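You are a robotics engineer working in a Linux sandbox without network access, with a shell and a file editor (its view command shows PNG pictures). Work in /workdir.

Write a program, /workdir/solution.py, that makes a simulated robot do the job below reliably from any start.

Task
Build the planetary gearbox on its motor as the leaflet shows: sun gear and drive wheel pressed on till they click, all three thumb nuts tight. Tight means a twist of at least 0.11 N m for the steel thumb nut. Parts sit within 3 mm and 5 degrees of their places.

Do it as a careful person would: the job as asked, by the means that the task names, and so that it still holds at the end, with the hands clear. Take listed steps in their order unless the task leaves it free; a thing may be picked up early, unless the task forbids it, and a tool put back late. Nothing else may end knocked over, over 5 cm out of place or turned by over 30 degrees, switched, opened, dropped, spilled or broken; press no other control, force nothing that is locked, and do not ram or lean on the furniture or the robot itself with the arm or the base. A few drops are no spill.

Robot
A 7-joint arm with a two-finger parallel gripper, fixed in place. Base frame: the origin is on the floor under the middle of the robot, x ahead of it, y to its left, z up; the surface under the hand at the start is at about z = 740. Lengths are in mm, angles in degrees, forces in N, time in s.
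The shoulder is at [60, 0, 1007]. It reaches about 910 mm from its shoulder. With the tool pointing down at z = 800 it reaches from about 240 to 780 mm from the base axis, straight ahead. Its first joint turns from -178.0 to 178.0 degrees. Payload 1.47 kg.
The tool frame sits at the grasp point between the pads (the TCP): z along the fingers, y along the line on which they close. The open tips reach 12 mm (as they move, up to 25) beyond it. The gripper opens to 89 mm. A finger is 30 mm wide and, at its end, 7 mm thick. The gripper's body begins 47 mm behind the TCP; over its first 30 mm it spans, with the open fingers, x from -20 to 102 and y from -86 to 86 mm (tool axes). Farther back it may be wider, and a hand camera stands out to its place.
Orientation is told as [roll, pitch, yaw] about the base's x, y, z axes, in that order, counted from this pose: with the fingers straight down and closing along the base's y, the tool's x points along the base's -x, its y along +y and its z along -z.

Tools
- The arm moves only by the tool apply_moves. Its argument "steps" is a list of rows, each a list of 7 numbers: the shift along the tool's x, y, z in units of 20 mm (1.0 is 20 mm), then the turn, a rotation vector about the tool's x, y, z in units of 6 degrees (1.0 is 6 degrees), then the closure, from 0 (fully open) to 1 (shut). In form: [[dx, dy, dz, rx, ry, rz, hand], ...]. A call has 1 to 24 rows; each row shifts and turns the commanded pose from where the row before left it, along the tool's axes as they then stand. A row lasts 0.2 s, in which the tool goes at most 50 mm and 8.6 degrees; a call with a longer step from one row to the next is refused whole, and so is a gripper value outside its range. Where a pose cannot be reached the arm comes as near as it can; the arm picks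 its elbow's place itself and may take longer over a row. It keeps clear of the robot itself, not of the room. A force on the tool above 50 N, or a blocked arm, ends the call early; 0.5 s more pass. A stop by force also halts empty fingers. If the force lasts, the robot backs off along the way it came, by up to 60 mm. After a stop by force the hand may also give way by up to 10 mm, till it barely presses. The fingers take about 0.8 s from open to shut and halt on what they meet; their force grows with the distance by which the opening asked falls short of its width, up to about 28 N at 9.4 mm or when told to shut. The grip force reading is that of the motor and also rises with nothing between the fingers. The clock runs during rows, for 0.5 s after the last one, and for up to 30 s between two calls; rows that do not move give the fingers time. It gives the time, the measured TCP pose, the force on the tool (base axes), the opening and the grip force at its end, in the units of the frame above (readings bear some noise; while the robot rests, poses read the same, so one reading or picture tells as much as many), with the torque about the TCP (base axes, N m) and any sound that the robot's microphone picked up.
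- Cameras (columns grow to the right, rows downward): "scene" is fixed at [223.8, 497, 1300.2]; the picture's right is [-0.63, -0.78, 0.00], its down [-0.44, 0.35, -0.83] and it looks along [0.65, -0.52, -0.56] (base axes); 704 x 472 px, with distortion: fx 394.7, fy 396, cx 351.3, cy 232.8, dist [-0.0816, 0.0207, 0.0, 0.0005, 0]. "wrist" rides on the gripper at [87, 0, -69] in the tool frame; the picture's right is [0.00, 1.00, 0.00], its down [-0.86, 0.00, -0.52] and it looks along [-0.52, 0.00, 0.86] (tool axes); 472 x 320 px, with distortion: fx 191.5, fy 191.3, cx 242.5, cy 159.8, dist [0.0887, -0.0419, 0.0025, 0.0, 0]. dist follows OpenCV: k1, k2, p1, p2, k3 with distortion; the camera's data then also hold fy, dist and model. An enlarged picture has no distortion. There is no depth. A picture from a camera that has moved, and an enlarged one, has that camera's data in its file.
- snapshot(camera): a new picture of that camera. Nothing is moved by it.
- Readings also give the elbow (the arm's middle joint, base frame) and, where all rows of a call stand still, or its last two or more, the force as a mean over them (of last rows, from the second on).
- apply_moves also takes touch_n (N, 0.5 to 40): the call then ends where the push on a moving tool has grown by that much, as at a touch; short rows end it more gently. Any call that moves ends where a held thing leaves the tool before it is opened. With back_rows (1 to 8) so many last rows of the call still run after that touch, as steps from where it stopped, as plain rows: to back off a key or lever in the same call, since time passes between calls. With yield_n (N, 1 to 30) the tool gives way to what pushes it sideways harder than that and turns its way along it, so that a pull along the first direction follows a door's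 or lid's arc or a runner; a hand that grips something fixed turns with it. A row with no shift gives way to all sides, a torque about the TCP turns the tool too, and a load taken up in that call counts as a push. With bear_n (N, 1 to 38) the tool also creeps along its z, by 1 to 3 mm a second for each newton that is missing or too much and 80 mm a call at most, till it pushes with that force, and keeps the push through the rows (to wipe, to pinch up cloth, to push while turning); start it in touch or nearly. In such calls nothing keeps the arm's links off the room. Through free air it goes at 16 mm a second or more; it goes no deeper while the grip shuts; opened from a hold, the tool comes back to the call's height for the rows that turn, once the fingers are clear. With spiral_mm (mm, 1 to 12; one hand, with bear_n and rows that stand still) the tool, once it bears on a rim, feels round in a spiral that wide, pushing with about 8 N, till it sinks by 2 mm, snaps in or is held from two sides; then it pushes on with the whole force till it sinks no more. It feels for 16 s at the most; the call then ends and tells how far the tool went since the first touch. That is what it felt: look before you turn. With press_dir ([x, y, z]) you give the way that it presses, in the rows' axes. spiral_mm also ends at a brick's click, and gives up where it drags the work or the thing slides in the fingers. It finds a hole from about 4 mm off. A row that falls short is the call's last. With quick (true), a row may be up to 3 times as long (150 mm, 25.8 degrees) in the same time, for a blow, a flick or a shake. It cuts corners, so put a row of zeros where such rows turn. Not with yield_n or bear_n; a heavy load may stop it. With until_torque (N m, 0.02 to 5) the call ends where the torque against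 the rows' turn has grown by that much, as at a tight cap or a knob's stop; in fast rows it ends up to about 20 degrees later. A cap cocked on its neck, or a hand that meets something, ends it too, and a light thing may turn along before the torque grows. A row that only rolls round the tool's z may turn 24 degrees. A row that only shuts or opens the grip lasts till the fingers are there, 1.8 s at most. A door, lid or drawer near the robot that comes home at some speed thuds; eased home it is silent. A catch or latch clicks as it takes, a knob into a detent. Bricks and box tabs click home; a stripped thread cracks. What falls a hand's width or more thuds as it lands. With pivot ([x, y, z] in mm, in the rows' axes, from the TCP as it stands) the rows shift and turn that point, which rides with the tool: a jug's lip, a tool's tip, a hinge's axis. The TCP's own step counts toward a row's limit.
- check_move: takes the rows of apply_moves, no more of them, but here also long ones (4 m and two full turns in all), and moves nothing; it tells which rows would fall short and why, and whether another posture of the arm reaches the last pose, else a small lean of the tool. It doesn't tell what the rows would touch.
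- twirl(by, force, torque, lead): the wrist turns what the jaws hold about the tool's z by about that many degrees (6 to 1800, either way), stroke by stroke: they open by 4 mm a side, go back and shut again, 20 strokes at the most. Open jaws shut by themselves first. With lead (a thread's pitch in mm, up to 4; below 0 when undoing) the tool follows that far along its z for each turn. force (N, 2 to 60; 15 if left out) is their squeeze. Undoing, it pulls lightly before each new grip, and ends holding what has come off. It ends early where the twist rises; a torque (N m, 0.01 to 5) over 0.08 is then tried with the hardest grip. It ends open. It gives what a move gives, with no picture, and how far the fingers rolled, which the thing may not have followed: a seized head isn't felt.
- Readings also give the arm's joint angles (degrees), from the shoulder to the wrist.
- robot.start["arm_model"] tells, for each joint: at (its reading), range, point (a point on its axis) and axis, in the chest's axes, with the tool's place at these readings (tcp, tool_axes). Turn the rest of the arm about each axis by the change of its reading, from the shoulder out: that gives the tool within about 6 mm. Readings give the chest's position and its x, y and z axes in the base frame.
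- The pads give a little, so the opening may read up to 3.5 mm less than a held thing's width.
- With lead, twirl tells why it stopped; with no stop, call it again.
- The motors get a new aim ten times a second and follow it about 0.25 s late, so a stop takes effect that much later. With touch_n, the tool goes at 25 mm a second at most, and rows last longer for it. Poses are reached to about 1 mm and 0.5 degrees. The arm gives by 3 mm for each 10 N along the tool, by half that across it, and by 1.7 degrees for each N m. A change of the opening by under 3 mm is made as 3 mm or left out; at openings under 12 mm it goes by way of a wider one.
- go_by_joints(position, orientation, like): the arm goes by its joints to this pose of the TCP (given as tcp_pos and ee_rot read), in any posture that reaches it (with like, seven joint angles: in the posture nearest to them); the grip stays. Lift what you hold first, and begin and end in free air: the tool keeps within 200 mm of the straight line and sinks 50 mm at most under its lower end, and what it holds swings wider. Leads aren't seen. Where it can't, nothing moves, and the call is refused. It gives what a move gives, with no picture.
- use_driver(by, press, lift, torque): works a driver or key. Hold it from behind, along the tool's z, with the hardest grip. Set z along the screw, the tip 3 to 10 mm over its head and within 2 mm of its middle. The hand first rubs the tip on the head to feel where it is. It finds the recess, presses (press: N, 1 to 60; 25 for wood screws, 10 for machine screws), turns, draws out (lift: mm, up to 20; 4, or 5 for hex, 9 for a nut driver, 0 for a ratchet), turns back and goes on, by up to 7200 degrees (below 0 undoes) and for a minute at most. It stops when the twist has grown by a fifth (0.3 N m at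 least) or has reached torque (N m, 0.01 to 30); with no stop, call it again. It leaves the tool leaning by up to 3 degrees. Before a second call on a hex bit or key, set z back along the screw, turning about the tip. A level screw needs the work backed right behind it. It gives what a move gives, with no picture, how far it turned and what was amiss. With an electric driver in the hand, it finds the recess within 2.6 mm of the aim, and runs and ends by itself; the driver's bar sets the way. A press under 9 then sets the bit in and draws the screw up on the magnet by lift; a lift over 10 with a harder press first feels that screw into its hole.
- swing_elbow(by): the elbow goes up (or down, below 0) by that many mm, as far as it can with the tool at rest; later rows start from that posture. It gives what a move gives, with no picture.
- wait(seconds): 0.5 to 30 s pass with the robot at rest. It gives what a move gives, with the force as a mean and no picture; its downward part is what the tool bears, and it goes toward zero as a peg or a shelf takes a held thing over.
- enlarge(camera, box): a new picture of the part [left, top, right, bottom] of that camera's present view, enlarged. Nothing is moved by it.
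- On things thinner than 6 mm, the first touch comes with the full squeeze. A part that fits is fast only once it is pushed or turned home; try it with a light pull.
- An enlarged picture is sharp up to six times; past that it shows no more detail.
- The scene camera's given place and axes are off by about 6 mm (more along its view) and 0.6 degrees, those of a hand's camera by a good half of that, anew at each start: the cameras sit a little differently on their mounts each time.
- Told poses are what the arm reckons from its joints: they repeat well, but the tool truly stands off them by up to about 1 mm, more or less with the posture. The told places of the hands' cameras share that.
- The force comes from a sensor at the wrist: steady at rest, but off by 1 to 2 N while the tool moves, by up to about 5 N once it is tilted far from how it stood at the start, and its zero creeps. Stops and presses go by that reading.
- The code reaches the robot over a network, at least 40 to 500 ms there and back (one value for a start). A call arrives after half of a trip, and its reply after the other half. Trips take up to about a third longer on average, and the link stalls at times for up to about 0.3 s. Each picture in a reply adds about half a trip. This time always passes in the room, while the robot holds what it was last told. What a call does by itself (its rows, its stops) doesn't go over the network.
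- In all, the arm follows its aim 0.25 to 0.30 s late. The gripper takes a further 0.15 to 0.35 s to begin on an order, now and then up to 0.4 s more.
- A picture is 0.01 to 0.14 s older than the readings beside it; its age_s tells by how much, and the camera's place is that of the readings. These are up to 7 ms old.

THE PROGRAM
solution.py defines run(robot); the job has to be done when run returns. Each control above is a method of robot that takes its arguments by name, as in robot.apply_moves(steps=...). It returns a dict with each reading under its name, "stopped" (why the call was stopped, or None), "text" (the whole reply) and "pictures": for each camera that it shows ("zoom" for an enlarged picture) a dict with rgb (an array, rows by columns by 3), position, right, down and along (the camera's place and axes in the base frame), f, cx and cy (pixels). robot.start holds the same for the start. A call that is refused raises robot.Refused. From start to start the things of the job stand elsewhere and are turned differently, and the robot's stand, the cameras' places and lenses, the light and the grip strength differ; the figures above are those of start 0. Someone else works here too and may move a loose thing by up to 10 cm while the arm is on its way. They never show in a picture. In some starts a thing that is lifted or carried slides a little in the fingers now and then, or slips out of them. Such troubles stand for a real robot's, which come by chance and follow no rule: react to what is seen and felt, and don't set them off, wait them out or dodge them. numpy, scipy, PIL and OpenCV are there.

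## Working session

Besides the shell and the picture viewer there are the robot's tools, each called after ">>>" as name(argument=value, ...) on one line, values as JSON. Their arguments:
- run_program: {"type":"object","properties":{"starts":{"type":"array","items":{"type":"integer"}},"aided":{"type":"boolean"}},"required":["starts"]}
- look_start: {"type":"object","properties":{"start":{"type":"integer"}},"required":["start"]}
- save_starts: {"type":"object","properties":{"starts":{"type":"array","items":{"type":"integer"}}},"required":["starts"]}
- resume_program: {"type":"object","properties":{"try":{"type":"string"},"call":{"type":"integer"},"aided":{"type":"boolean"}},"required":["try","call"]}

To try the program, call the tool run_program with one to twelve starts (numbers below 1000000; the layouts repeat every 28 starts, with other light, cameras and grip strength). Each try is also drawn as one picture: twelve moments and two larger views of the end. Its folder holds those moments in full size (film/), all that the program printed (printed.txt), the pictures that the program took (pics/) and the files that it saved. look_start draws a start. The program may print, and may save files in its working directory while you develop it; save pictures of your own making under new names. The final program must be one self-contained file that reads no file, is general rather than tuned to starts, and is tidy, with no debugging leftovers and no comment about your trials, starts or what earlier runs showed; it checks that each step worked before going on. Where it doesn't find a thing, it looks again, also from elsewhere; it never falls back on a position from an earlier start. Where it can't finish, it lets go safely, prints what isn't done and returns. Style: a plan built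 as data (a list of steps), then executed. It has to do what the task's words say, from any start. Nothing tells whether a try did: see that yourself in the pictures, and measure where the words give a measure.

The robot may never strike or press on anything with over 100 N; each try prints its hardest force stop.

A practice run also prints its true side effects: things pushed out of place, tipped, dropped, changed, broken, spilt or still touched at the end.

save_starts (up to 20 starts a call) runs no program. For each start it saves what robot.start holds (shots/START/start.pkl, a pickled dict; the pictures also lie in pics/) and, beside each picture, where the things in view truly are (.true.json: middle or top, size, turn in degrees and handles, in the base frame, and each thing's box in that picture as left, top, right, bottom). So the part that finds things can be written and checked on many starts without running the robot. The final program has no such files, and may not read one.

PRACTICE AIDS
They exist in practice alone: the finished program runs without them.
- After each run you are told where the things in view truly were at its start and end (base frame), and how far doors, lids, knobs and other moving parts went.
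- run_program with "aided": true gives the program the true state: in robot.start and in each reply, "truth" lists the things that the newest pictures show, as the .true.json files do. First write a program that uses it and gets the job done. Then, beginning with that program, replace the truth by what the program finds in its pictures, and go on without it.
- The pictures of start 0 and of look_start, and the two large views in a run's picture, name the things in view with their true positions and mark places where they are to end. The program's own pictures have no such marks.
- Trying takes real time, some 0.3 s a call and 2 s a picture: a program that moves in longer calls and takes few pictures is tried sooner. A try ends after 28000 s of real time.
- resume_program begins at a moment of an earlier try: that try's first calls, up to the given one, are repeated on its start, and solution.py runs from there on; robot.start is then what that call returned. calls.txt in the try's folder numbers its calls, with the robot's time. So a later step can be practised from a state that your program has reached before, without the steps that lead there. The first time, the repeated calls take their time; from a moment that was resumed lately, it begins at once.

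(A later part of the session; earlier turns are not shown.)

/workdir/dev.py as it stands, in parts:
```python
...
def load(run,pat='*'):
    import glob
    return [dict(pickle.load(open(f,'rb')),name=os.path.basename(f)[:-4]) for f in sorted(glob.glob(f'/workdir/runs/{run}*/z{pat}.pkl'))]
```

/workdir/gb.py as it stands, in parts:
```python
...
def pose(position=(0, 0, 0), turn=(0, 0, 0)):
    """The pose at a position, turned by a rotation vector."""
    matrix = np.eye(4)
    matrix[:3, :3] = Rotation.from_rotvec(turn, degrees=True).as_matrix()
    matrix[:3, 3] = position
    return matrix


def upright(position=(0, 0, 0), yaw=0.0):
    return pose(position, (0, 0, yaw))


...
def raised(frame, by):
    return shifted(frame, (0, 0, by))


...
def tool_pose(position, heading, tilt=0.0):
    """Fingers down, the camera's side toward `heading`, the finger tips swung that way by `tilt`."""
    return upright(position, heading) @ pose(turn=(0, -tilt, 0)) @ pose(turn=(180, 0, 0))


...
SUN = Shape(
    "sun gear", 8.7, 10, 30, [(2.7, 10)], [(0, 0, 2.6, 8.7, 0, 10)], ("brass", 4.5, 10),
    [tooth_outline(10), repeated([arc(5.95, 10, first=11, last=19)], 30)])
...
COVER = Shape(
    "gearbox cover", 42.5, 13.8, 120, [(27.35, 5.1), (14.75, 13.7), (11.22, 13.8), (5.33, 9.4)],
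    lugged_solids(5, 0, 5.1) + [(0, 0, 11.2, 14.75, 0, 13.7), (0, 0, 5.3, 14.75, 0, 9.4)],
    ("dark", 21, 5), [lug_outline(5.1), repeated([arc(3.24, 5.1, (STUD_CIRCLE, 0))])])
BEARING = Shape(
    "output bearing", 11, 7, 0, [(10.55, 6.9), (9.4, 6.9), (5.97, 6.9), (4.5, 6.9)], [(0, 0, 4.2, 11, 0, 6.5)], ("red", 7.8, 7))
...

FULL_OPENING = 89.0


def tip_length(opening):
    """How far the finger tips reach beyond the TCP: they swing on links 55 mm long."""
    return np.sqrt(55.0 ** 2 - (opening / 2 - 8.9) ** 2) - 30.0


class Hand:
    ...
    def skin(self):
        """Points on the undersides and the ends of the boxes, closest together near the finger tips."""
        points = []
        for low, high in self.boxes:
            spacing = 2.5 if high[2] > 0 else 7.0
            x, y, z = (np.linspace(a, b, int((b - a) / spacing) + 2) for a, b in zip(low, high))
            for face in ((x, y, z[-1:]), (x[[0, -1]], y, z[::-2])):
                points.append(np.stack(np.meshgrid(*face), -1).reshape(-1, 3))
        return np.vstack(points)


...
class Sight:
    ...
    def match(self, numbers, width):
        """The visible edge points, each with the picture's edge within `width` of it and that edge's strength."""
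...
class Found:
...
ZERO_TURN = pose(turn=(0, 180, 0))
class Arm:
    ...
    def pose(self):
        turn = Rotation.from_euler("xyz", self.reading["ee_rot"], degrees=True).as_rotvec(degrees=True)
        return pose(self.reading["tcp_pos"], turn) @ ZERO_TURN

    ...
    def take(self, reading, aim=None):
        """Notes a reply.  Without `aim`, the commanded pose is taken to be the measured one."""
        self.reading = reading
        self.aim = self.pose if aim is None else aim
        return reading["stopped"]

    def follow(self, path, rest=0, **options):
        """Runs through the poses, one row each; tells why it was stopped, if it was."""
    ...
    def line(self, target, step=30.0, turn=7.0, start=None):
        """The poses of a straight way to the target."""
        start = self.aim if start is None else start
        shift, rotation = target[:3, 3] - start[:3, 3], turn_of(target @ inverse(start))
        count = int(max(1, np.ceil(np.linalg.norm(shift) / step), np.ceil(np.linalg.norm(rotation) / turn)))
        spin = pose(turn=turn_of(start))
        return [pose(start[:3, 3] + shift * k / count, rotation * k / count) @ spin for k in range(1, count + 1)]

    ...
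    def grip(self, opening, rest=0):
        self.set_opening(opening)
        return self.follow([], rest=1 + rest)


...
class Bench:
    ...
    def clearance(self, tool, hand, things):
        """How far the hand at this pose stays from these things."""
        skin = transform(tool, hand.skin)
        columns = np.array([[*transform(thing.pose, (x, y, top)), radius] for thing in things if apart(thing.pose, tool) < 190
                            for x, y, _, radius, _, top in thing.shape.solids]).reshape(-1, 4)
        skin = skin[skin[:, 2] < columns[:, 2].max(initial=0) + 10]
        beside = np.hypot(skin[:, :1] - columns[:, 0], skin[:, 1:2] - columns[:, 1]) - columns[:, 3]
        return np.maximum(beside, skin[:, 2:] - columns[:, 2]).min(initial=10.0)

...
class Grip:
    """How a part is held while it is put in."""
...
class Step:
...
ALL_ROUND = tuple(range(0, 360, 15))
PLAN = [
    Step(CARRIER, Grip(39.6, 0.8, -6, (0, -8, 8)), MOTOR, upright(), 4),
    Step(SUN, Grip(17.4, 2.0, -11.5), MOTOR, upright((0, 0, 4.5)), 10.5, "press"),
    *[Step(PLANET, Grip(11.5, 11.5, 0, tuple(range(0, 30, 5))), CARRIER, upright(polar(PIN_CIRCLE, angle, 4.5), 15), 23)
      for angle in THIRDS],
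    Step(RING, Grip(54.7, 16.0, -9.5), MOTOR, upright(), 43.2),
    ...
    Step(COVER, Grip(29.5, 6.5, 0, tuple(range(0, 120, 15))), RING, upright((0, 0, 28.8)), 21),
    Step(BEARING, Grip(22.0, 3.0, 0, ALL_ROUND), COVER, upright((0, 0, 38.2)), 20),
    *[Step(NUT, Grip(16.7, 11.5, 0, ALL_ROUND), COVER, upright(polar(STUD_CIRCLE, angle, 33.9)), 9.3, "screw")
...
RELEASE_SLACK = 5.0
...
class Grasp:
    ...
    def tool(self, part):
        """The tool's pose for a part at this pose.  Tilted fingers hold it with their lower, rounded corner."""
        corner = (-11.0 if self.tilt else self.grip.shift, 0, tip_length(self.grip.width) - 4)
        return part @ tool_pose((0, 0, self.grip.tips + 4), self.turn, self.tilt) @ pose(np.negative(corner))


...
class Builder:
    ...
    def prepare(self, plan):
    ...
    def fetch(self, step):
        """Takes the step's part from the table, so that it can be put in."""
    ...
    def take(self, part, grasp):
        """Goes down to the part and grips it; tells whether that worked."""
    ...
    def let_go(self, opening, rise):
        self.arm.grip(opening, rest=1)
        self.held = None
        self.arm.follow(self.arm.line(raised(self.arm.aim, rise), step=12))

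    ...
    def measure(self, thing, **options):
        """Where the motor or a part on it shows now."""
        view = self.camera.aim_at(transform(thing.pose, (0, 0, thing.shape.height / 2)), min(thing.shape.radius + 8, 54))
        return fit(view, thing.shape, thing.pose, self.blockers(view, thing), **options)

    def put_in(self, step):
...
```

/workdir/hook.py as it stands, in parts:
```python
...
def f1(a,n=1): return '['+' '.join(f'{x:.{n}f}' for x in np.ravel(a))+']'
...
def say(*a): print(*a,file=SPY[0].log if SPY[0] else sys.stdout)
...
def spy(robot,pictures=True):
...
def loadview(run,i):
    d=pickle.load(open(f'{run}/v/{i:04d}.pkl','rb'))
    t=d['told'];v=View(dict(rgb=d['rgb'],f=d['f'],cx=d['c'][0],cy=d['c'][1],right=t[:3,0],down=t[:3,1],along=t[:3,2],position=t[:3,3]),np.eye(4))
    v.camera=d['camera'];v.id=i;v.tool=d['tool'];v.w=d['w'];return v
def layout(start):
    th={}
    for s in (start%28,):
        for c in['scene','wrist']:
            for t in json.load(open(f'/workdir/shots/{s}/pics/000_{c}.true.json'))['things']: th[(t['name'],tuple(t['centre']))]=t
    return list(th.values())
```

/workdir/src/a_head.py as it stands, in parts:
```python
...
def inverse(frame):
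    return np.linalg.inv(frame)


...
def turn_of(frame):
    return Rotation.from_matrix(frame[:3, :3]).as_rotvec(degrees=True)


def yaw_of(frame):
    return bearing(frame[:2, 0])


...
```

```bash
cd /workdir && python3 - <<'E'
s=open('src/b_shapes.py').read()
s=s.replace('''        return np.vstack(points)
''','''        points = np.vstack(points)
        corner = np.clip(np.abs(points[:, 0]) - 15 + CORNER_RADIUS, 0, CORNER_RADIUS)
        lowest = tip_length(self.opening) - CORNER_RADIUS + np.sqrt(CORNER_RADIUS ** 2 - corner ** 2)
        return np.column_stack([points[:, :2], np.minimum(points[:, 2], lowest)])
''').replace("FULL_OPENING = 89.0\n","FULL_OPENING = 89.0\nCORNER_RADIUS = 4.0\n")
open('src/b_shapes.py','w').write(s)
s=open('src/e_bench.py').read()
s=s.replace('''        """How far the hand at this pose stays from these things."""''','''        """How far the hand at this pose stays from these things.  Heights are known better, and count fourfold."""''')
s=s.replace("np.maximum(beside, skin[:, 2:] - columns[:, 2])","np.maximum(beside, 4 * (skin[:, 2:] - columns[:, 2]))")
open('src/e_bench.py','w').write(s)
s=open('src/f_plan.py').read()
s=s.replace("Step(BEARING, Grip(22.0, 3.0, 0, ALL_ROUND), COVER, upright((0, 0, 38.2)), 20)","Step(BEARING, Grip(22.0, 2.0, 0, ALL_ROUND), COVER, upright((0, 0, 41.4)), 17)")
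open('src/f_plan.py','w').write(s)
s=open('src/g_build.py').read()
s=s.replace('''        corner = (-11.0 if self.tilt else self.grip.shift, 0, tip_length(self.grip.width) - 4)
        return part @ tool_pose((0, 0, self.grip.tips + 4), self.turn, self.tilt) @ pose(np.negative(corner))''','''        corner = (CORNER_RADIUS - 15 if self.tilt else self.grip.shift, 0, tip_length(self.grip.width) - CORNER_RADIUS)
        return part @ tool_pose((0, 0, self.grip.tips + CORNER_RADIUS), self.turn, self.tilt) @ pose(np.negative(corner))''')
open('src/g_build.py','w').write(s)
s=open('hook.py').read()
s+='''
def checkpoint(B,k):
    r=B.robot;B.robot=B.arm.robot=B.camera.robot=None
    for t in B.bench.things+B.bench.built: t.view=None
    if B.held: B.held.view=None
    rd=B.arm.reading;B.arm.reading={a:b for a,b in rd.items() if a!='pictures'};B.camera.lens=dict(B.camera.lens)
    pickle.dump(B,open(f'ck_{k}.pkl','wb'));B.robot=B.arm.robot=B.camera.robot=r
    say(f'=== CHECKPOINT {k} after call {r.n}')
def restore(robot,path,n=0):
    B=pickle.load(open(path,'rb'));B.robot=B.arm.robot=B.camera.robot=robot;robot.n=n
    return B
'''
open('hook.py','w').write(s)
E
./build.sh; python3 t8.py | grep -o '[a-z ]*FAIL r[0-9]*' 
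cat > solution.py <<'E'
import sys; sys.path.insert(0,'/workdir')
import gb,hook
from gb import *
from hook import say,f1
def run(robot):
    robot=hook.spy(robot)
    B=Builder(robot);arm=B.arm;b=B.bench
    B.prepare(PLAN)
    for t in b.things: say('THING',t.shape.name,f1(t.pose[:3,3]),'%.2f'%t.quality)
    say('table',b.table)
    for k,st in enumerate(PLAN[:9]):
        hook.checkpoint(B,k)
        B.fetch(st);say('HELD',f1(B.held.pose[:3,3],2))
        seat,tool=B.put_in(st);say('HELD',f1(B.held.pose[:3,3],2))
        say('xy err',f1(arm.pose[:2,3]-tool[:2,3],2))
        arm.follow(arm.line(raised(tool,-3*(st.shape is not BEARING)),step=1.5),touch_n=5)
        gap=arm.pose[2,3]-tool[2,3];say('GAP',st.shape.name,'%.2f'%gap);print(st.shape.name,'%.1f'%gap,end='; ')
        if st.shape is SUN:
            arm.take(robot.apply_moves(steps=[[0]*6+[1]]*12,bear_n=20));say(arm.reading['text'])
            say('GAP',st.shape.name,'%.2f'%(arm.pose[2,3]-tool[2,3]))
            arm.follow([],rest=2)
        elif gap>2:
            arm.take(robot.apply_moves(steps=[[0]*6+[1]]*6,bear_n=8,spiral_mm=2.5));say(arm.reading['text'])
            say('GAP',st.shape.name,'%.2f'%(arm.pose[2,3]-tool[2,3]))
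            arm.follow(arm.line(raised(tool,-3),step=1.5),touch_n=5)
            say('GAP',st.shape.name,'%.2f'%(arm.pose[2,3]-tool[2,3]))
        B.let_go(st.grip.width+RELEASE_SLACK,45)
        p=Found(st.shape,seat);b.built.append(p)
        arm.grip(60)
        B.measure(p,shift=(0.3,0.3,3))
    hook.checkpoint(B,9)
E
```

```text
(no output)
```

>>> run_program(starts=[0,60], aided=true)

```text
start 0: the program ran to its end; ended at 442 s after 250 calls; force stops 0; side effects: none; picture: runs/008_start0/film.png
truly, at the start (base frame, mm): planet carrier middle [519.0, 34.0, 754.0], turned 100.0 degrees; planet gear middle [629.0, 332.0, 749.0], turned -78.0 degrees; planet gear middle [476.0, 116.0, 749.0], turned 72.0 degrees; planet gear middle [561.0, 357.0, 749.0], turned 106.0 degrees; ring gear middle [596.0, -66.0, 754.0], turned 119.0 degrees; output carrier middle [369.0, -157.0, 758.0], turned 166.0 degrees; gearbox cover middle [428.0, -29.0, 747.0], turned 62.0 degrees; output bearing middle [422.0, 150.0, 743.0], turned 154.0 degrees; sun gear middle [708.0, 19.0, 745.0], turned 3.0 degrees; steel thumb nut middle [540.0, 211.0, 748.0], turned -110.0 degrees; steel thumb nut middle [557.0, 272.0, 748.0], turned -137.0 degrees; steel thumb nut middle [715.0, 70.0, 748.0], turned -172.0 degrees; filament drive wheel middle [756.0, -68.0, 749.0], turned 127.0 degrees; motor strap middle [557.0, -355.0, 744.0], turned -95.0 degrees; shaft coupler middle [642.0, -335.0, 752.0], turned 90.0 degrees; lift motor middle [542.0, -435.0, 770.0], turned -84.0 degrees
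truly, at the end (base frame, mm): planet gear middle [590.0, 113.0, 801.0], turned 167.0 degrees; ring gear middle [593.0, 93.0, 803.0], turned 150.0 degrees; output carrier middle [575.0, 99.0, 826.0], turned 119.0 degrees; gearbox cover middle [591.0, 93.0, 842.0], turned 141.0 degrees; output bearing middle [596.0, 99.0, 847.0], turned -102.0 degrees; steel thumb nut middle [540.0, 211.0, 748.0], turned -110.0 degrees; steel thumb nut middle [557.0, 272.0, 748.0], turned -137.0 degrees; steel thumb nut middle [715.0, 70.0, 748.0], turned -172.0 degrees; filament drive wheel middle [756.0, -68.0, 749.0], turned 127.0 degrees; leaflet middle [901.0, 5.0, 873.0], turned -89.0 degrees
planet carrier 3.5; sun gear 10.7; planet gear 22.6; planet gear 22.7; planet gear 21.8; ring gear 43.2; output carrier 14.8; gearbox cover 18.6; output bearing 18.8;

start 60: the program crashed; ended at 374 s after 231 calls; force stops 0; side effects: none; picture: runs/008_start60/film.png
truly, at the start (base frame, mm): planet carrier middle [730.0, 188.0, 754.0], turned -143.0 degrees; planet gear middle [481.0, 88.0, 749.0], turned 124.0 degrees; planet gear middle [702.0, 122.0, 749.0], turned 37.0 degrees; planet gear middle [594.0, 9.0, 749.0], turned -8.0 degrees; ring gear middle [371.0, 51.0, 754.0], turned 102.0 degrees; output carrier middle [520.0, -26.0, 758.0], turned 33.0 degrees; gearbox cover middle [710.0, 32.0, 747.0], turned -31.0 degrees; output bearing middle [623.0, -164.0, 743.0], turned -158.0 degrees; sun gear middle [491.0, 157.0, 745.0], turned 114.0 degrees; steel thumb nut middle [572.0, 276.0, 748.0], turned -128.0 degrees; steel thumb nut middle [470.0, 29.0, 748.0], turned -19.0 degrees; steel thumb nut middle [351.0, 273.0, 748.0], turned 57.0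 degrees; filament drive wheel middle [492.0, -112.0, 749.0], turned 109.0 degrees
truly, at the end (base frame, mm): ring gear middle [593.0, 143.0, 803.0], turned 150.0 degrees; output carrier middle [596.0, 150.0, 828.0], turned 32.0 degrees; gearbox cover middle [704.0, 37.0, 747.0], turned -6.0 degrees; output bearing middle [623.0, -164.0, 743.0], turned -158.0 degrees; steel thumb nut middle [572.0, 276.0, 748.0], turned -128.0 degrees; steel thumb nut middle [470.0, 29.0, 748.0], turned -19.0 degrees; steel thumb nut middle [351.0, 273.0, 748.0], turned 57.0 degrees; filament drive wheel middle [492.0, -112.0, 749.0], turned 109.0 degrees; leaflet middle [890.0, 73.0, 873.0], turned -90.0 degrees; shaft coupler middle [642.0, -285.0, 752.0], turned 90.0 degrees; jog knob middle [712.0, -295.0, 748.0], turned 90.0 degrees; motor strap middle [557.0, -305.0, 744.0], turned -95.0 degrees; brass bushing middle [640.0, -340.0, 752.0], turned -90.0 degrees; stop sleeve middle [712.0, -355.0, 770.0], turned -90.0 degrees
planet carrier 3.9; sun gear 9.1; planet gear -0.2; planet gear 22.4; planet gear 22.5; ring gear 43.1; output carrier 4.8; Traceback (most recent call last):
  File "<frozen runpy>", line 203, in _run_module_as_main
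  File "<frozen runpy>", line 88, in _run_code
  File "solution.py", line 14, in run
    seat,tool=B.put_in(st);say('HELD',f1(B.held.pose[:3,3],2))
              ~~~~~~~~^^^^
  File "/workdir/gb.py", line 1083, in put_in
    bench.travel(raised(tool, max(step.entry + SEAT_HOVER, 50)))
    ~~~~~~~~~~~~^^^^^^^^^^^^^^^^^^^^^^^^^^^^^^^^^^^^^^^^^^^^^^^^
  File "/workdir/gb.py", line 703, in travel
    self.arm.travel(target, self.table + TRAVEL_HEIGHT)
    ~~~~~~~~~~~~~~~^^^^^^^^^^^^^^^^^^^^^^^^^^^^^^^^^^^^
  File "/workdir/gb.py", line 656, in travel
    raise Trouble("the arm was stopped on its way: " + self.reading["stopped"])
gb.Trouble: the arm was stopped on its way: stopped in row 6: the held thing left the tool; the commanded pose is now the measured one
```

```bash
cd /workdir && sed -n '/CHECKPOINT 0/,/CHECKPOINT 4/p' runs/008_start60/log.txt | cut -c1-330; grep -B8 'CHECKPOINT 0' runs/008_start60/log.txt | cut -c1-200
```

```text
=== CHECKPOINT 0 after call 79
#80 t82 mv19  P[728.6 181.3 809.9] R[0.0 0.2 118.9] F[-0.4 -0.7 -0.2] T[0.12 -0.07 0.01] w49.6 g0.0  
   search planet carrier v[81] [728.66 187.40 740.53] yaw 67.0 lean 0.0 q 0.87
#82 t88 mv24  P[732.7 191.5 812.2] R[0.2 12.1 -137.9] F[0.1 -0.1 -0.6] T[0.04 -0.02 0.01] w49.6 g0.1  
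   search planet carrier v[83] [728.62 187.29 740.52] yaw 67.1 lean 0.0 q 0.95
#84 t89 mv1  P[733.1 191.7 800.6] R[0.2 12.2 -137.9] F[0.0 0.2 -0.1] T[-0.02 -0.02 0.00] w49.6 g0.1  
#85 t92 mv10 {'touch_n': 4} P[732.9 191.1 766.4] R[0.2 12.1 -137.9] F[0.1 0.2 0.0] T[-0.03 0.01 0.01] w49.6 g0.0  
#86 t95 mv2  P[733.2 191.2 767.1] R[0.3 12.0 -137.9] F[-0.0 0.1 0.1] T[0.03 0.00 0.01] w39.7 g27.7  
   fit planet carrier v[87] [725.67 185.90 739.85] yaw 67.2 lean 0.6 q 0.31 d[-0.45 -0.16 -0.00] 0.1
#88 t96 mv2  P[732.9 191.2 776.2] R[0.2 12.0 -137.9] F[0.0 0.1 -0.5] T[-0.01 -0.02 0.00] w39.7 g27.5  
#89 t101 mv20  P[462.2 279.8 810.6] R[0.6 11.7 -144.8] F[0.4 -0.5 -0.6] T[0.07 0.04 0.03] w39.1 g26.8  
#90 t105 mv16 {'touch_n': 3} P[463.8 280.3 767.3] R[0.6 11.9 -144.8] F[0.5 0.2 -0.1] T[0.00 0.02 0.00] w39.1 g27.2 STOP stopped in row 15: the force on the tool changed by as much as was ask {'stopped in row 15': "the force on the tool changed by as much as was asked; the commanded pose now lies on the row's line, as far along a
#91 t106 mv2  P[463.7 280.2 767.3] R[0.6 11.9 -144.8] F[0.3 0.1 -0.5] T[0.01 0.04 0.01] w49.3 g0.0  
#92 t108 mv4  P[463.0 279.6 811.8] R[0.6 11.9 -144.8] F[0.2 -0.4 -0.4] T[0.07 0.02 0.01] w49.3 g0.0  
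#93 t111 mv14  P[461.0 281.0 810.0] R[-0.1 -0.1 -128.1] F[-0.2 -0.1 0.0] T[0.01 -0.05 0.00] w49.3 g0.0  
   search planet carrier v[94] [459.35 277.56 740.52] yaw 62.4 lean 0.0 q 0.89
#95 t113 mv1  P[463.0 282.5 798.6] R[0.0 0.1 -125.9] F[-0.6 -0.2 0.3] T[0.02 -0.11 0.00] w49.3 g0.1  
#96 t116 mv10 {'touch_n': 4} P[462.2 281.8 765.5] R[-0.1 0.0 -126.0] F[0.3 -0.3 0.4] T[0.06 0.03 -0.01] w49.3 g0.0  
#97 t118 mv2  P[462.2 281.9 765.7] R[-0.1 0.0 -126.0] F[0.1 -0.4 0.5] T[0.06 0.00 0.00] w39.1 g28.2  
   fit planet carrier v[98] [458.17 278.07 739.96] yaw 62.0 lean 0.6 q 0.99 d[0.95 1.85 -0.00] -0.5
#99 t119 mv2  P[462.5 282.0 775.1] R[0.0 0.0 -125.9] F[-0.1 -0.3 0.0] T[0.05 -0.02 -0.01] w39.1 g28.2  
HELD [-3.14 -0.02 25.18]
#100 t124 mv20  P[597.8 148.1 863.1] R[-0.1 -0.1 171.8] F[-0.1 -0.1 0.2] T[0.01 -0.01 0.01] w39.1 g28.1  
   fit planet carrier v[101] [591.71 148.80 837.86] yaw -0.3 lean 0.6 q 0.95 d[0.03 -0.01 -0.00] -0.0
   fit motor v[102] [595.76 149.59 788.32] yaw -0.2 lean 0.0 q 0.80 d[0.22 0.12 0.00] -0.1
#103 t127 mv6  P[598.7 148.7 821.0] R[-0.2 0.2 171.8] F[2.7 -0.1 -0.4] T[0.02 -0.08 -0.01] w39.1 g28.0  
HELD [-3.10 -0.02 25.18]
xy err [-0.12 -0.39]
#104 t129 mv8 {'touch_n': 5} P[598.9 149.0 817.4] R[-0.3 0.3 171.9] F[0.7 -0.1 1.0] T[0.05 -0.11 0.01] w39.1 g27.9 STOP stopped in row 7: touch {'stopped in row 7': "the force on the tool changed by as much as was asked; the commanded pose now lies on the row's line, as far along as the tool got"}
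GAP planet carrier 3.89
#105 t140 mv6 {'bear_n': 8, 'spiral_mm': 2.5} P[601.8 149.2 813.0] R[0.1 -0.6 171.8] F[0.0 0.3 7.9] T[0.08 -0.07 -0.01] w39.1 g27.6 STOP stopped in row 6: it sank and bears again, or is held from two sides;  {'the tool went since the first touch': [3.3, 0.4, -4.4], 'stopped in row 6': 'it sank and bears again, or is held from tw
clock: 140.2
tcp_pos: [601.8, 149.2, 813.0]
ee_rot: [0.1, -0.6, 171.8]
ft_force: [-0.4, -0.5, 0.4]
mean force: [0.02, 0.33, 7.87]
wrist_torque: [0.08, -0.07, -0.01]
gripper_width: 39.1
grasp_force: 27.6
joint angles: [16.6, 28.5, -1.4, 104.8, 1.1, 47.2, 22.8]
elbow: [239.0, 52.0, 1239.0]
joints allow a turn about the tool's z of: [180.0, -230.0]
the tool went since the first touch: [3.3, 0.4, -4.4]
chest position: [-0.1, -0.1, 1007.2]
chest axes: [[1.0, 0.0, 0.0], [0.0, 1.0, 0.0], [0.0, 0.0, 1.0]]
stopped in row 6: it sank and bears again, or is held from two sides; the commanded pose is now the measured one
GAP planet carrier -0.51
#106 t142 mv3 {'touch_n': 5} P[601.2 149.3 813.3] R[-0.1 0.4 171.7] F[2.7 0.1 3.4] T[0.05 -0.02 -0.03] w39.1 g27.6  
GAP planet carrier -0.21
#107 t144 mv2  P[601.1 149.1 813.3] R[-0.1 0.5 171.7] F[0.1 -0.2 0.3] T[0.04 -0.02 -0.01] w44.3 g0.0  
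#108 t146 mv4  P[599.5 149.2 855.5] R[-0.2 0.1 172.2] F[0.0 0.0 0.0] T[0.01 -0.01 0.01] w44.3 g0.0  
#109 t147 mv1  P[599.3 148.7 855.7] R[-0.2 0.1 172.2] F[-0.2 -0.1 -0.0] T[0.01 -0.05 0.01] w60.5 g0.1  
   fit planet carrier v[110] [595.74 149.28 788.75] yaw -0.4 lean 0.0 q 0.90 d[-0.02 -0.30 0.42] -0.2
=== CHECKPOINT 1 after call 110
#111 t152 mv18  P[495.8 164.9 811.5] R[0.1 0.1 -126.7] F[-0.3 0.0 0.3] T[0.00 -0.04 0.00] w27.3 g0.0  
   search sun gear v[112] [489.45 156.33 740.52] yaw 23.8 lean 0.0 q 0.99
#113 t154 mv2  P[496.5 165.5 780.6] R[0.1 0.2 -126.3] F[-0.4 -0.4 0.6] T[0.06 -0.06 0.02] w27.3 g0.1  
#114 t156 mv5 {'touch_n': 4} P[496.9 165.6 766.5] R[0.1 0.2 -126.2] F[0.1 -0.2 -0.1] T[0.03 0.00 0.01] w27.3 g0.1  
#115 t157 mv2  P[496.9 165.6 766.5] R[0.1 0.2 -126.2] F[-0.1 -0.1 -0.1] T[0.04 -0.05 0.01] w17.1 g28.2  
   fit sun gear v[116] [487.38 156.03 740.40] yaw 23.1 lean 0.0 q 0.36 d[0.41 1.12 -0.00] -0.6
#117 t159 mv2  P[497.0 165.7 776.6] R[0.1 0.2 -126.2] F[0.0 -0.3 -0.2] T[0.05 -0.01 -0.01] w17.1 g27.8  
HELD [-10.83 -0.91 25.94]
#118 t163 mv17  P[607.0 148.2 868.2] R[0.0 0.4 -179.2] F[0.1 -0.4 0.0] T[0.06 0.00 0.00] w17.1 g27.8  
   fit sun gear v[119] [594.07 148.24 842.18] yaw -29.3 lean 0.1 q 0.90 d[1.23 -0.77 0.00] 0.5
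   fit motor v[120] [595.51 149.37 788.32] yaw -0.1 lean 0.0 q 0.84 d[-0.04 -0.09 -0.00] 0.0
#121 t166 mv5  P[605.8 149.0 833.0] R[0.0 0.4 -179.6] F[-0.1 -0.4 0.0] T[0.08 -0.03 0.00] w17.1 g28.0  
HELD [-9.61 -0.12 25.94]
xy err [0.78 -0.32]
#122 t168 mv12 {'touch_n': 5} P[607.4 149.6 827.9] R[0.0 0.5 -179.7] F[2.3 0.2 -0.3] T[0.07 -0.12 0.00] w17.1 g28.1 STOP stopped in row 7: touch {'stopped in row 7': "the force on the tool changed by as much as was asked; the commanded pose now lies on the row's line, as far along as the tool got"}
GAP sun gear 9.10
#123 t171 mv12 {'bear_n': 20} P[608.1 149.7 817.5] R[-0.1 0.6 -179.6] F[-3.2 -1.4 15.0] T[-0.02 0.27 0.02] w17.1 g27.9  {'heard': 'snap'}
clock: 171.3
tcp_pos: [608.1, 149.7, 817.5]
ee_rot: [-0.1, 0.6, -179.6]
ft_force: [-6.1, -2.3, 21.6]
mean force: [-3.22, -1.41, 15.02]
wrist_torque: [-0.02, 0.27, 0.02]
gripper_width: 17.1
grasp_force: 27.9
joint angles: [14.7, 28.6, 0.6, 104.2, -0.5, 46.7, 15.3]
elbow: [239.9, 48.0, 1239.0]
joints allow a turn about the tool's z of: [190.0, -220.0]
chest position: [-0.6, -0.2, 1007.2]
chest axes: [[1.0, 0.0, 0.0006], [0.0, 1.0, 0.0001], [-0.0006, -0.0001, 1.0]]
heard: snap
GAP sun gear -1.30
#124 t172 mv2  P[608.1 149.7 817.5] R[-0.1 0.5 -179.6] F[-5.8 -2.3 21.4] T[0.00 0.29 0.02] w17.1 g27.6  
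#125 t175 mv2  P[608.1 149.7 817.5] R[0.0 0.4 -179.6] F[-0.3 -0.4 1.1] T[0.06 -0.08 0.00] w22.3 g0.0  
#126 t177 mv4  P[605.8 149.1 848.9] R[0.0 0.4 -179.6] F[0.0 -0.2 0.3] T[0.03 0.00 0.00] w22.3 g0.1  
#127 t178 mv1  P[606.0 149.0 849.1] R[0.0 0.4 -179.6] F[-0.0 -0.2 0.0] T[0.02 0.01 -0.01] w60.5 g0.1  
   fit sun gear v[128] [595.52 149.32 792.95] yaw -29.5 lean 0.0 q 0.97 d[0.02 -0.05 0.13] 0.5
=== CHECKPOINT 2 after call 128
#129 t182 mv14  P[588.2 8.3 808.8] R[0.0 -0.1 -178.5] F[-0.3 -0.4 0.1] T[0.08 -0.06 0.00] w21.1 g0.1  
   search planet gear v[130] [592.17 8.87 740.52] yaw 22.1 lean 0.0 q 0.74
#131 t184 mv2  P[589.6 7.9 776.8] R[0.0 -0.2 -177.9] F[-0.2 -0.2 0.4] T[0.04 -0.03 0.01] w21.1 g0.1  
#132 t186 mv5 {'touch_n': 4} P[589.1 7.9 765.4] R[0.0 -0.2 -177.9] F[0.2 -0.3 0.6] T[0.06 0.01 0.00] w21.1 g0.1 STOP stopped in row 5: touch {'stopped in row 5': "the force on the tool changed by as much as was asked; the commanded pose now lies on the row's line, as far along as the tool got"}
#133 t188 mv2  P[589.0 7.9 765.5] R[0.0 -0.2 -177.9] F[0.1 -0.2 0.7] T[0.04 0.02 0.00] w17.1 g28.0  
#134 t189 mv1  P[589.0 7.9 765.4] R[0.0 -0.2 -177.9] F[0.0 -0.3 0.5] T[0.05 0.02 0.00] w22.0 g0.0  
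#135 t190 mv2  P[592.0 9.5 821.7] R[0.0 -0.2 -177.9] F[-0.4 0.0 0.1] T[0.01 -0.05 0.00] w22.0 g0.1  
#136 t192 mv2  P[592.5 9.4 821.8] R[0.0 -0.2 -177.9] F[-0.2 -0.0 0.2] T[0.01 -0.05 0.00] w22.0 g0.0  
   search planet gear v[137] [592.21 7.53 740.52] yaw 22.1 lean 0.0 q 0.71
#138 t194 mv2  P[592.7 7.8 789.8] R[0.0 -0.2 -177.9] F[0.0 -0.2 0.2] T[0.04 -0.01 0.00] w22.0 g0.0  
#139 t195 mv5 {'touch_n': 4} P[592.7 8.1 777.2] R[0.0 -0.2 -177.9] F[-0.2 -0.2 0.1] T[0.02 -0.03 0.00] w22.0 g0.1  
#140 t197 mv2  P[592.6 8.1 777.1] R[0.0 -0.2 -177.9] F[-0.2 -0.2 0.2] T[0.02 -0.02 0.00] w10.8 g27.9  
   fit planet gear v[141] [589.93 7.26 740.23] yaw 22.1 lean 0.8 q 0.29 d[0.76 -0.08 -0.00] -0.0
#142 t199 mv2  P[592.4 8.2 787.3] R[0.0 -0.2 -177.9] F[-0.2 -0.1 0.1] T[0.02 -0.04 0.01] w10.8 g27.6  
HELD [0.48 0.66 36.57]
#143 t202 mv14  P[611.0 151.1 878.3] R[0.3 -0.3 174.7] F[-0.2 -0.3 -0.1] T[0.06 -0.03 0.01] w10.8 g27.5  
   fit planet gear v[144] [608.25 150.03 841.74] yaw 13.1 lean 0.4 q 0.35 d[0.12 0.03 -0.00] -1.7
   fit planet carrier v[145] [594.91 149.64 788.32] yaw 0.3 lean 0.0 q 0.96 d[-0.85 0.05 -0.00] 0.5
#146 t205 mv4  P[610.5 150.9 856.1] R[0.3 -0.3 176.7] F[-0.1 0.1 0.4] T[0.00 -0.03 0.01] w10.8 g28.1  
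HELD [0.60 0.62 36.57]
xy err [1.03 0.55]
#147 t210 mv20 {'touch_n': 5} P[610.7 150.4 829.2] R[0.3 -0.3 176.7] F[0.0 -0.3 0.9] T[0.01 -0.01 0.00] w10.8 g27.3 STOP stopped in row 20: the force on the tool changed by as much as was ask {'stopped in row 20': "the force on the tool changed by as much as was asked; the commanded pose now lies on the row's line, as far along 
GAP planet gear -0.20
#148 t211 mv2  P[610.7 150.5 829.1] R[0.3 -0.3 176.7] F[-0.0 -0.2 0.5] T[0.01 -0.03 -0.01] w16.1 g0.0  
#149 t213 mv4  P[609.6 150.1 874.1] R[0.3 -0.3 176.7] F[-0.3 -0.2 0.2] T[0.04 -0.05 0.00] w16.1 g0.1  
#150 t215 mv1  P[609.7 150.3 874.1] R[0.3 -0.3 176.7] F[-0.3 -0.3 0.2] T[0.05 -0.05 0.00] w60.1 g0.0  
   fit planet gear v[151] [609.94 150.13 792.09] yaw 17.1 lean 0.0 q 0.81 d[0.04 0.42 -0.73] 1.8
=== CHECKPOINT 3 after call 151
#152 t219 mv13  P[477.9 87.1 821.0] R[-0.1 0.2 179.0] F[-0.2 -0.6 0.2] T[0.10 -0.04 -0.01] w22.0 g0.1  
   search planet gear v[153] [479.37 87.89 740.52] yaw 4.0 lean 0.0 q 0.78
#154 t221 mv2  P[478.7 88.4 789.2] R[-0.1 0.2 179.1] F[0.0 -0.4 0.1] T[0.05 -0.02 0.00] w21.7 g0.0  
#155 t223 mv5 {'touch_n': 4} P[478.6 88.1 776.5] R[-0.1 0.2 179.1] F[0.1 -0.6 0.0] T[0.08 0.00 0.00] w22.0 g0.0  
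#156 t225 mv2  P[478.7 88.1 776.7] R[-0.1 0.3 179.1] F[-0.0 -0.5 0.2] T[0.06 -0.01 0.00] w10.8 g28.3  
   fit planet gear v[157] [476.98 87.98 740.24] yaw 5.6 lean 0.7 q 0.25 d[0.42 0.04 -0.00] 1.6
#158 t226 mv2  P[478.4 88.1 786.7] R[-0.1 0.3 179.1] F[-0.3 -0.3 0.0] T[0.05 -0.05 0.00] w10.8 g27.8  
HELD [0.90 0.21 36.18]
#159 t230 mv17  P[586.5 163.7 878.6] R[-0.5 0.2 128.3] F[-0.3 -0.1 -0.2] T[0.00 -0.05 0.01] w10.8 g28.1  
   fit planet gear v[160] [584.86 164.26 842.38] yaw -47.8 lean 0.9 q 0.31 d[0.32 0.21 0.00] -2.6
   fit planet carrier v[161] [595.11 149.47 788.33] yaw 2.0 lean 0.0 q 0.92 d[-0.65 -0.11 0.00] 2.3
#162 t233 mv4  P[585.3 162.7 856.0] R[-0.4 0.2 133.0] F[0.7 -0.4 0.2] T[0.03 -0.05 -0.01] w10.8 g27.2  
HELD [0.93 -0.17 36.18]
xy err [-0.92 -0.14]
#163 t235 mv20 {'touch_n': 5} P[585.8 162.0 851.4] R[-0.4 0.2 133.0] F[0.9 -0.7 0.7] T[0.05 -0.09 -0.02] w10.8 g28.0 STOP stopped in row 5: touch {'stopped in row 5': "the force on the tool changed by as much as was asked; the commanded pose now lies on the row's line, as far along as the tool got"}
GAP planet gear 22.40
#164 t238 mv6 {'bear_n': 8, 'spiral_mm': 2.5} P[586.2 162.0 842.7] R[-0.1 -0.4 133.4] F[-0.9 -2.1 5.6] T[0.06 0.01 0.00] w10.8 g27.9 STOP stopped in row 6: it sank and bears again, or is held from two sides;  {'the tool went since the first touch': [0.2, -0.4, -8.6], 'stopped in row 6': 'it sank and bears again, or is held from 
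clock: 238.1
tcp_pos: [586.2, 162.0, 842.7]
ee_rot: [-0.1, -0.4, 133.4]
ft_force: [0.3, -1.4, 0.2]
mean force: [-0.86, -2.07, 5.61]
wrist_torque: [0.06, 0.01, 0.0]
gripper_width: 10.8
grasp_force: 27.9
joint angles: [15.0, 23.5, 2.2, 107.3, -0.6, 49.3, 64.0]
elbow: [218.9, 45.1, 1255.1]
joints allow a turn about the tool's z of: [120.0, -270.0]
the tool went since the first touch: [0.2, -0.4, -8.6]
chest position: [-0.1, -0.1, 1007.2]
chest axes: [[1.0, 0.0, 0.0], [0.0, 1.0, 0.0], [0.0, 0.0, 1.0]]
stopped in row 6: it sank and bears again, or is held from two sides; the commanded pose is now the measured one
GAP planet gear 13.70
#165 t241 mv12 {'touch_n': 5} P[587.0 163.2 829.7] R[-0.9 0.2 133.3] F[2.1 1.7 -0.7] T[0.11 -0.15 0.02] w10.8 g28.2 STOP stopped in row 12: the force on the tool changed by as much as was ask {'stopped in row 12': "the force on the tool changed by as much as was asked; the commanded pose now lies on the row's line, as far along 
GAP planet gear 0.70
#166 t243 mv2  P[586.3 162.4 830.6] R[-0.2 0.1 133.3] F[0.5 0.5 -0.2] T[0.01 -0.02 0.00] w16.1 g0.0  
#167 t244 mv4  P[586.3 163.1 875.5] R[-0.2 0.1 133.3] F[-0.3 -0.2 -0.3] T[0.02 -0.05 0.00] w16.1 g0.0  
#168 t246 mv1  P[586.4 163.1 875.4] R[-0.2 0.1 133.3] F[-0.4 -0.2 -0.2] T[0.00 -0.06 0.00] w60.5 g0.0  
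   fit planet gear v[169] [586.94 161.95 792.31] yaw -38.7 lean 0.0 q 0.81 d[-0.21 -0.23 -0.51] 4.3
=== CHECKPOINT 4 after call 169
THING sun gear [488.5 155.8 740.5] 1.00
THING planet gear [478.4 87.1 740.5] 0.84
THING planet gear [591.2 8.2 740.5] 0.86
THING steel thumb nut [569.8 274.8 740.5] 0.64
THING planet carrier [726.4 187.0 740.5] 0.82
THING planet gear [698.5 121.0 740.5] 0.82
THING output bearing [619.6 -163.8 740.5] 0.93
table 740.5248675727088
=== CHECKPOINT 0 after call 79
```

View /workdir/runs/008_start60/film.png

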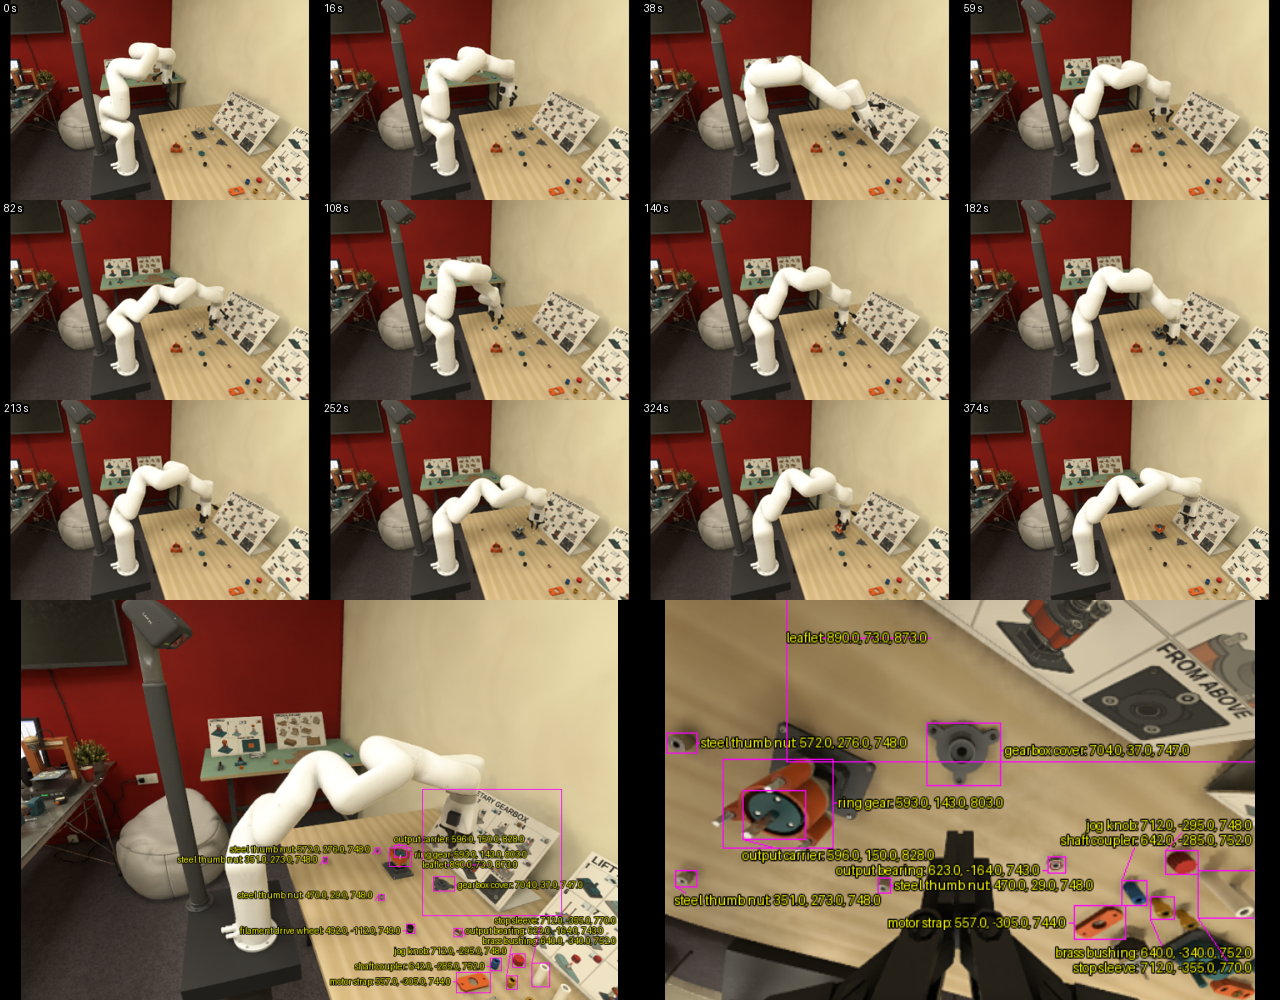

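```bash
cd /workdir && cat > t9.py <<'E'
import re,os
from hook import *
run='runs/008_start60'
B=pickle.load(open(run+'/ck_0.pkl','rb'));print('told mount',f1(B.camera.told_mount[:3,3],2),f1(turn_of(B.camera.told_mount),2));print(f1(B.camera.correction[:3,3],2),f1(turn_of(B.camera.correction),2))
for l in open(run+'/log.txt'):
    m=re.match(r'#(\d+) .* P\[(.*?)\] R\[(.*?)\]',l)
    if m and os.path.exists(f'{run}/v/{int(m[1])+1:04d}.pkl'):
        i=int(m[1])+1;v=loadview(run,i)
        T=pose(np.array(m[2].split(),float),Rotation.from_euler('xyz',np.array(m[3].split(),float),degrees=True).as_rotvec(degrees=True))@ZERO_TURN
        D=inverse(T)@v.tool
        if i<130: print(i,f1(D[:3,3],2),f1(turn_of(D),2),m[3])
E
python3 t9.py; cat start0/pics/000_wrist.json; cat runs/008_start60/pics/$(ls runs/008_start60/pics | grep json | head -1); ls runs/008_start60/pics | head
```

```text
told mount [88.20 -0.10 -68.60] [-24.38 -24.40 87.61]
[3.66 -0.08 2.26] [0.11 0.02 -0.34]
4 [-3.07 -0.41 0.19] [0.01 -0.01 -0.05] -0.1 -0.2 -154.4
28 [-2.97 -0.67 -0.84] [0.03 0.03 -0.03] 0.0 30.8 -154.5
46 [-3.07 0.55 -0.67] [0.05 -0.02 -0.08] -0.2 31.0 167.5
68 [-2.77 -0.12 -0.15] [-0.04 -0.00 -0.00] 0.0 0.1 -164.2
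70 [-1.16 1.35 0.34] [0.02 -0.07 0.00] 0.0 -0.1 75.9
73 [-0.44 -1.24 0.27] [0.02 -0.04 -0.04] 0.0 -0.1 -44.1
75 [-2.94 -0.00 0.17] [0.02 -0.01 -0.03] -0.2 0.0 -164.0
81 [-1.95 1.46 -0.14] [-0.03 -0.02 -0.07] 0.0 0.2 118.9
83 [-2.72 -0.66 -0.07] [0.03 0.04 -0.03] 0.2 12.1 -137.9
87 [-2.78 -0.74 0.10] [0.06 0.04 -0.03] 0.3 12.0 -137.9
94 [-1.96 -1.07 0.01] [-0.03 0.04 0.00] -0.1 -0.1 -128.1
98 [-2.35 -0.97 0.56] [-0.05 0.04 -0.09] -0.1 0.0 -126.0
101 [-2.97 0.25 0.07] [0.04 -0.05 -0.06] -0.1 -0.1 171.8
110 [-3.07 0.39 0.38] [0.04 -0.05 -0.01] -0.2 0.1 172.2
112 [-2.34 -1.12 -0.06] [-0.03 0.06 0.01] 0.1 0.1 -126.7
116 [-2.59 -1.18 0.12] [-0.04 -0.05 0.00] 0.1 0.2 -126.2
119 [-3.50 -0.11 -0.01] [0.01 0.00 -0.08] 0.0 0.4 -179.2
128 [-2.94 0.27 -0.15] [0.00 -0.02 0.02] 0.0 0.4 -179.6
{"position": [343.4, -170.2, 1099.9], "right": [-0.0008, 1.0, 0.0003], "down": [0.8555, 0.0005, 0.5179], "along": [0.5179, 0.0006, -0.8555], "f": 191.5, "cx": 242.5, "cy": 159.8, "fy": 191.3, "dist": [0.0887, -0.0419, 0.0025, 0.0, 0], "model": "radial", "age_s": 0.073}{"position": [51.4, -644.9, 1461.0], "right": [0.9613, -0.2755, 0.0], "down": [-0.1179, -0.4112, -0.9039], "along": [0.249, 0.8689, -0.4278], "f": 362.7, "cx": 351.3, "cy": 232.8, "fy": 363.9, "dist": [-0.0816, 0.0207, 0.0, 0.0005, 0], "model": "radial", "age_s": 0.035}000_scene.json
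000_scene.png
000_wrist.json
000_wrist.png
005_zoom.json
005_zoom.png
006_zoom.json
006_zoom.png
007_zoom.json
007_zoom.png
```

```bash
cd /workdir && cat > t9.py <<'E'
import re,os,glob,sys
from hook import *
for run in sys.argv[1:]:
    rows=[]
    for l in open(run+'/log.txt'):
        m=re.match(r'#(\d+) .* P\[(.*?)\] R\[(.*?)\]',l)
        if m and os.path.exists(f'{run}/v/{int(m[1])+1:04d}.pkl'):
            i=int(m[1])+1;v=loadview(run,i)
            T=pose(np.array(m[2].split(),float),Rotation.from_euler('xyz',np.array(m[3].split(),float),degrees=True).as_rotvec(degrees=True))@ZERO_TURN
            rows.append((i,T,v.told))
    A=np.vstack([np.hstack([T[:3,:3],np.eye(3)]) for i,T,c in rows]);b=np.concatenate([c[:3,3]-T[:3,3] for i,T,c in rows])
    x=np.linalg.lstsq(A,b,rcond=None)[0];r=(b-A@x).reshape(-1,3);print(run,f1(x,2),'rms',f1(r.std(0),2))
    if run.endswith('008_start60'):
        for (i,T,c),e in zip(rows,r): print(i,f1(T[:3,3],0),'%.0f'%yaw_of(T),f1(e,2))
E
python3 t9.py runs/008_* runs/007_*
```

```text
runs/008_start0 [86.75 0.01 -69.28 0.23 1.07 -0.65] rms [0.17 0.17 0.18]
runs/008_start60 [86.68 -0.03 -69.11 -1.51 -0.05 -0.65] rms [0.19 0.17 0.21]
4 [493 206 1000] 26 [-0.12 -0.13 -0.06]
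28 [557 237 1000] 25 [-0.14 0.10 0.20]
46 [596 -119 1000] -13 [0.07 -0.07 -0.04]
68 [516 130 870] 16 [0.23 -0.05 0.28]
70 [593 152 870] -104 [0.13 -0.06 -0.31]
73 [594 152 871] 136 [-0.23 -0.14 -0.21]
75 [593 152 871] 16 [0.13 -0.24 -0.06]
81 [729 181 810] -61 [0.21 -0.19 0.23]
83 [733 192 812] 42 [0.15 -0.16 0.00]
87 [733 191 767] 42 [0.12 -0.15 -0.18]
94 [461 281 810] 52 [0.28 0.40 0.19]
98 [462 282 766] 54 [-0.02 0.07 -0.36]
101 [598 148 863] -8 [0.11 0.12 -0.01]
110 [599 149 856] -8 [-0.02 -0.09 -0.32]
112 [496 165 812] 53 [-0.00 0.06 0.28]
116 [497 166 766] 54 [-0.12 0.01 -0.07]
119 [607 148 868] 1 [-0.48 0.32 0.13]
128 [606 149 849] 0 [0.11 -0.18 0.23]
130 [588 8 809] 2 [-0.26 0.05 0.69]
137 [592 9 822] 2 [-0.15 -0.37 0.04]
141 [593 8 777] 2 [-0.05 0.03 -0.16]
144 [611 151 878] -5 [0.00 -0.10 0.09]
151 [610 150 874] -3 [-0.11 0.27 0.09]
153 [478 87 821] -1 [-0.32 0.05 0.43]
157 [479 88 777] -1 [0.30 0.20 -0.22]
160 [586 164 879] -52 [-0.01 0.04 0.04]
169 [586 163 875] -47 [-0.00 0.29 0.08]
171 [698 119 822] 53 [-0.06 0.23 0.01]
175 [700 120 778] 52 [-0.09 0.02 0.15]
178 [587 135 882] 62 [0.31 -0.06 -0.07]
187 [588 133 869] 66 [0.06 0.11 -0.34]
189 [382 39 821] -47 [-0.42 -0.12 -0.11]
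193 [383 40 776] -47 [0.28 0.18 -0.11]
196 [607 146 888] 2 [0.29 -0.30 -0.04]
205 [609 150 868] 1 [0.13 0.15 -0.01]
207 [518 -27 832] 3 [0.07 -0.13 -0.07]
211 [519 -26 787] 3 [-0.23 0.17 -0.17]
214 [592 150 906] 1 [-0.03 -0.04 -0.17]
223 [592 149 899] 2 [-0.08 0.07 0.08]
225 [704 25 816] 29 [-0.05 -0.13 -0.06]
229 [704 26 770] 29 [0.02 -0.23 -0.12]
runs/007_start0 [86.69 0.01 -69.49 0.33 1.06 -0.85] rms [0.17 0.15 0.20]
runs/007_start110 [86.69 -0.02 -69.09 -1.00 -0.59 -0.46] rms [0.12 0.18 0.20]
runs/007_start15 [86.67 -0.01 -69.59 -0.75 1.22 -1.09] rms [0.17 0.18 0.14]
runs/007_start20 [86.72 0.02 -69.04 -1.75 -0.10 -0.77] rms [0.12 0.19 0.24]
runs/007_start29 [86.70 -0.02 -69.44 -1.18 -0.06 -0.83] rms [0.18 0.15 0.15]
runs/007_start60 [86.71 -0.06 -69.70 -1.52 -0.11 -1.27] rms [0.23 0.17 0.25]
```

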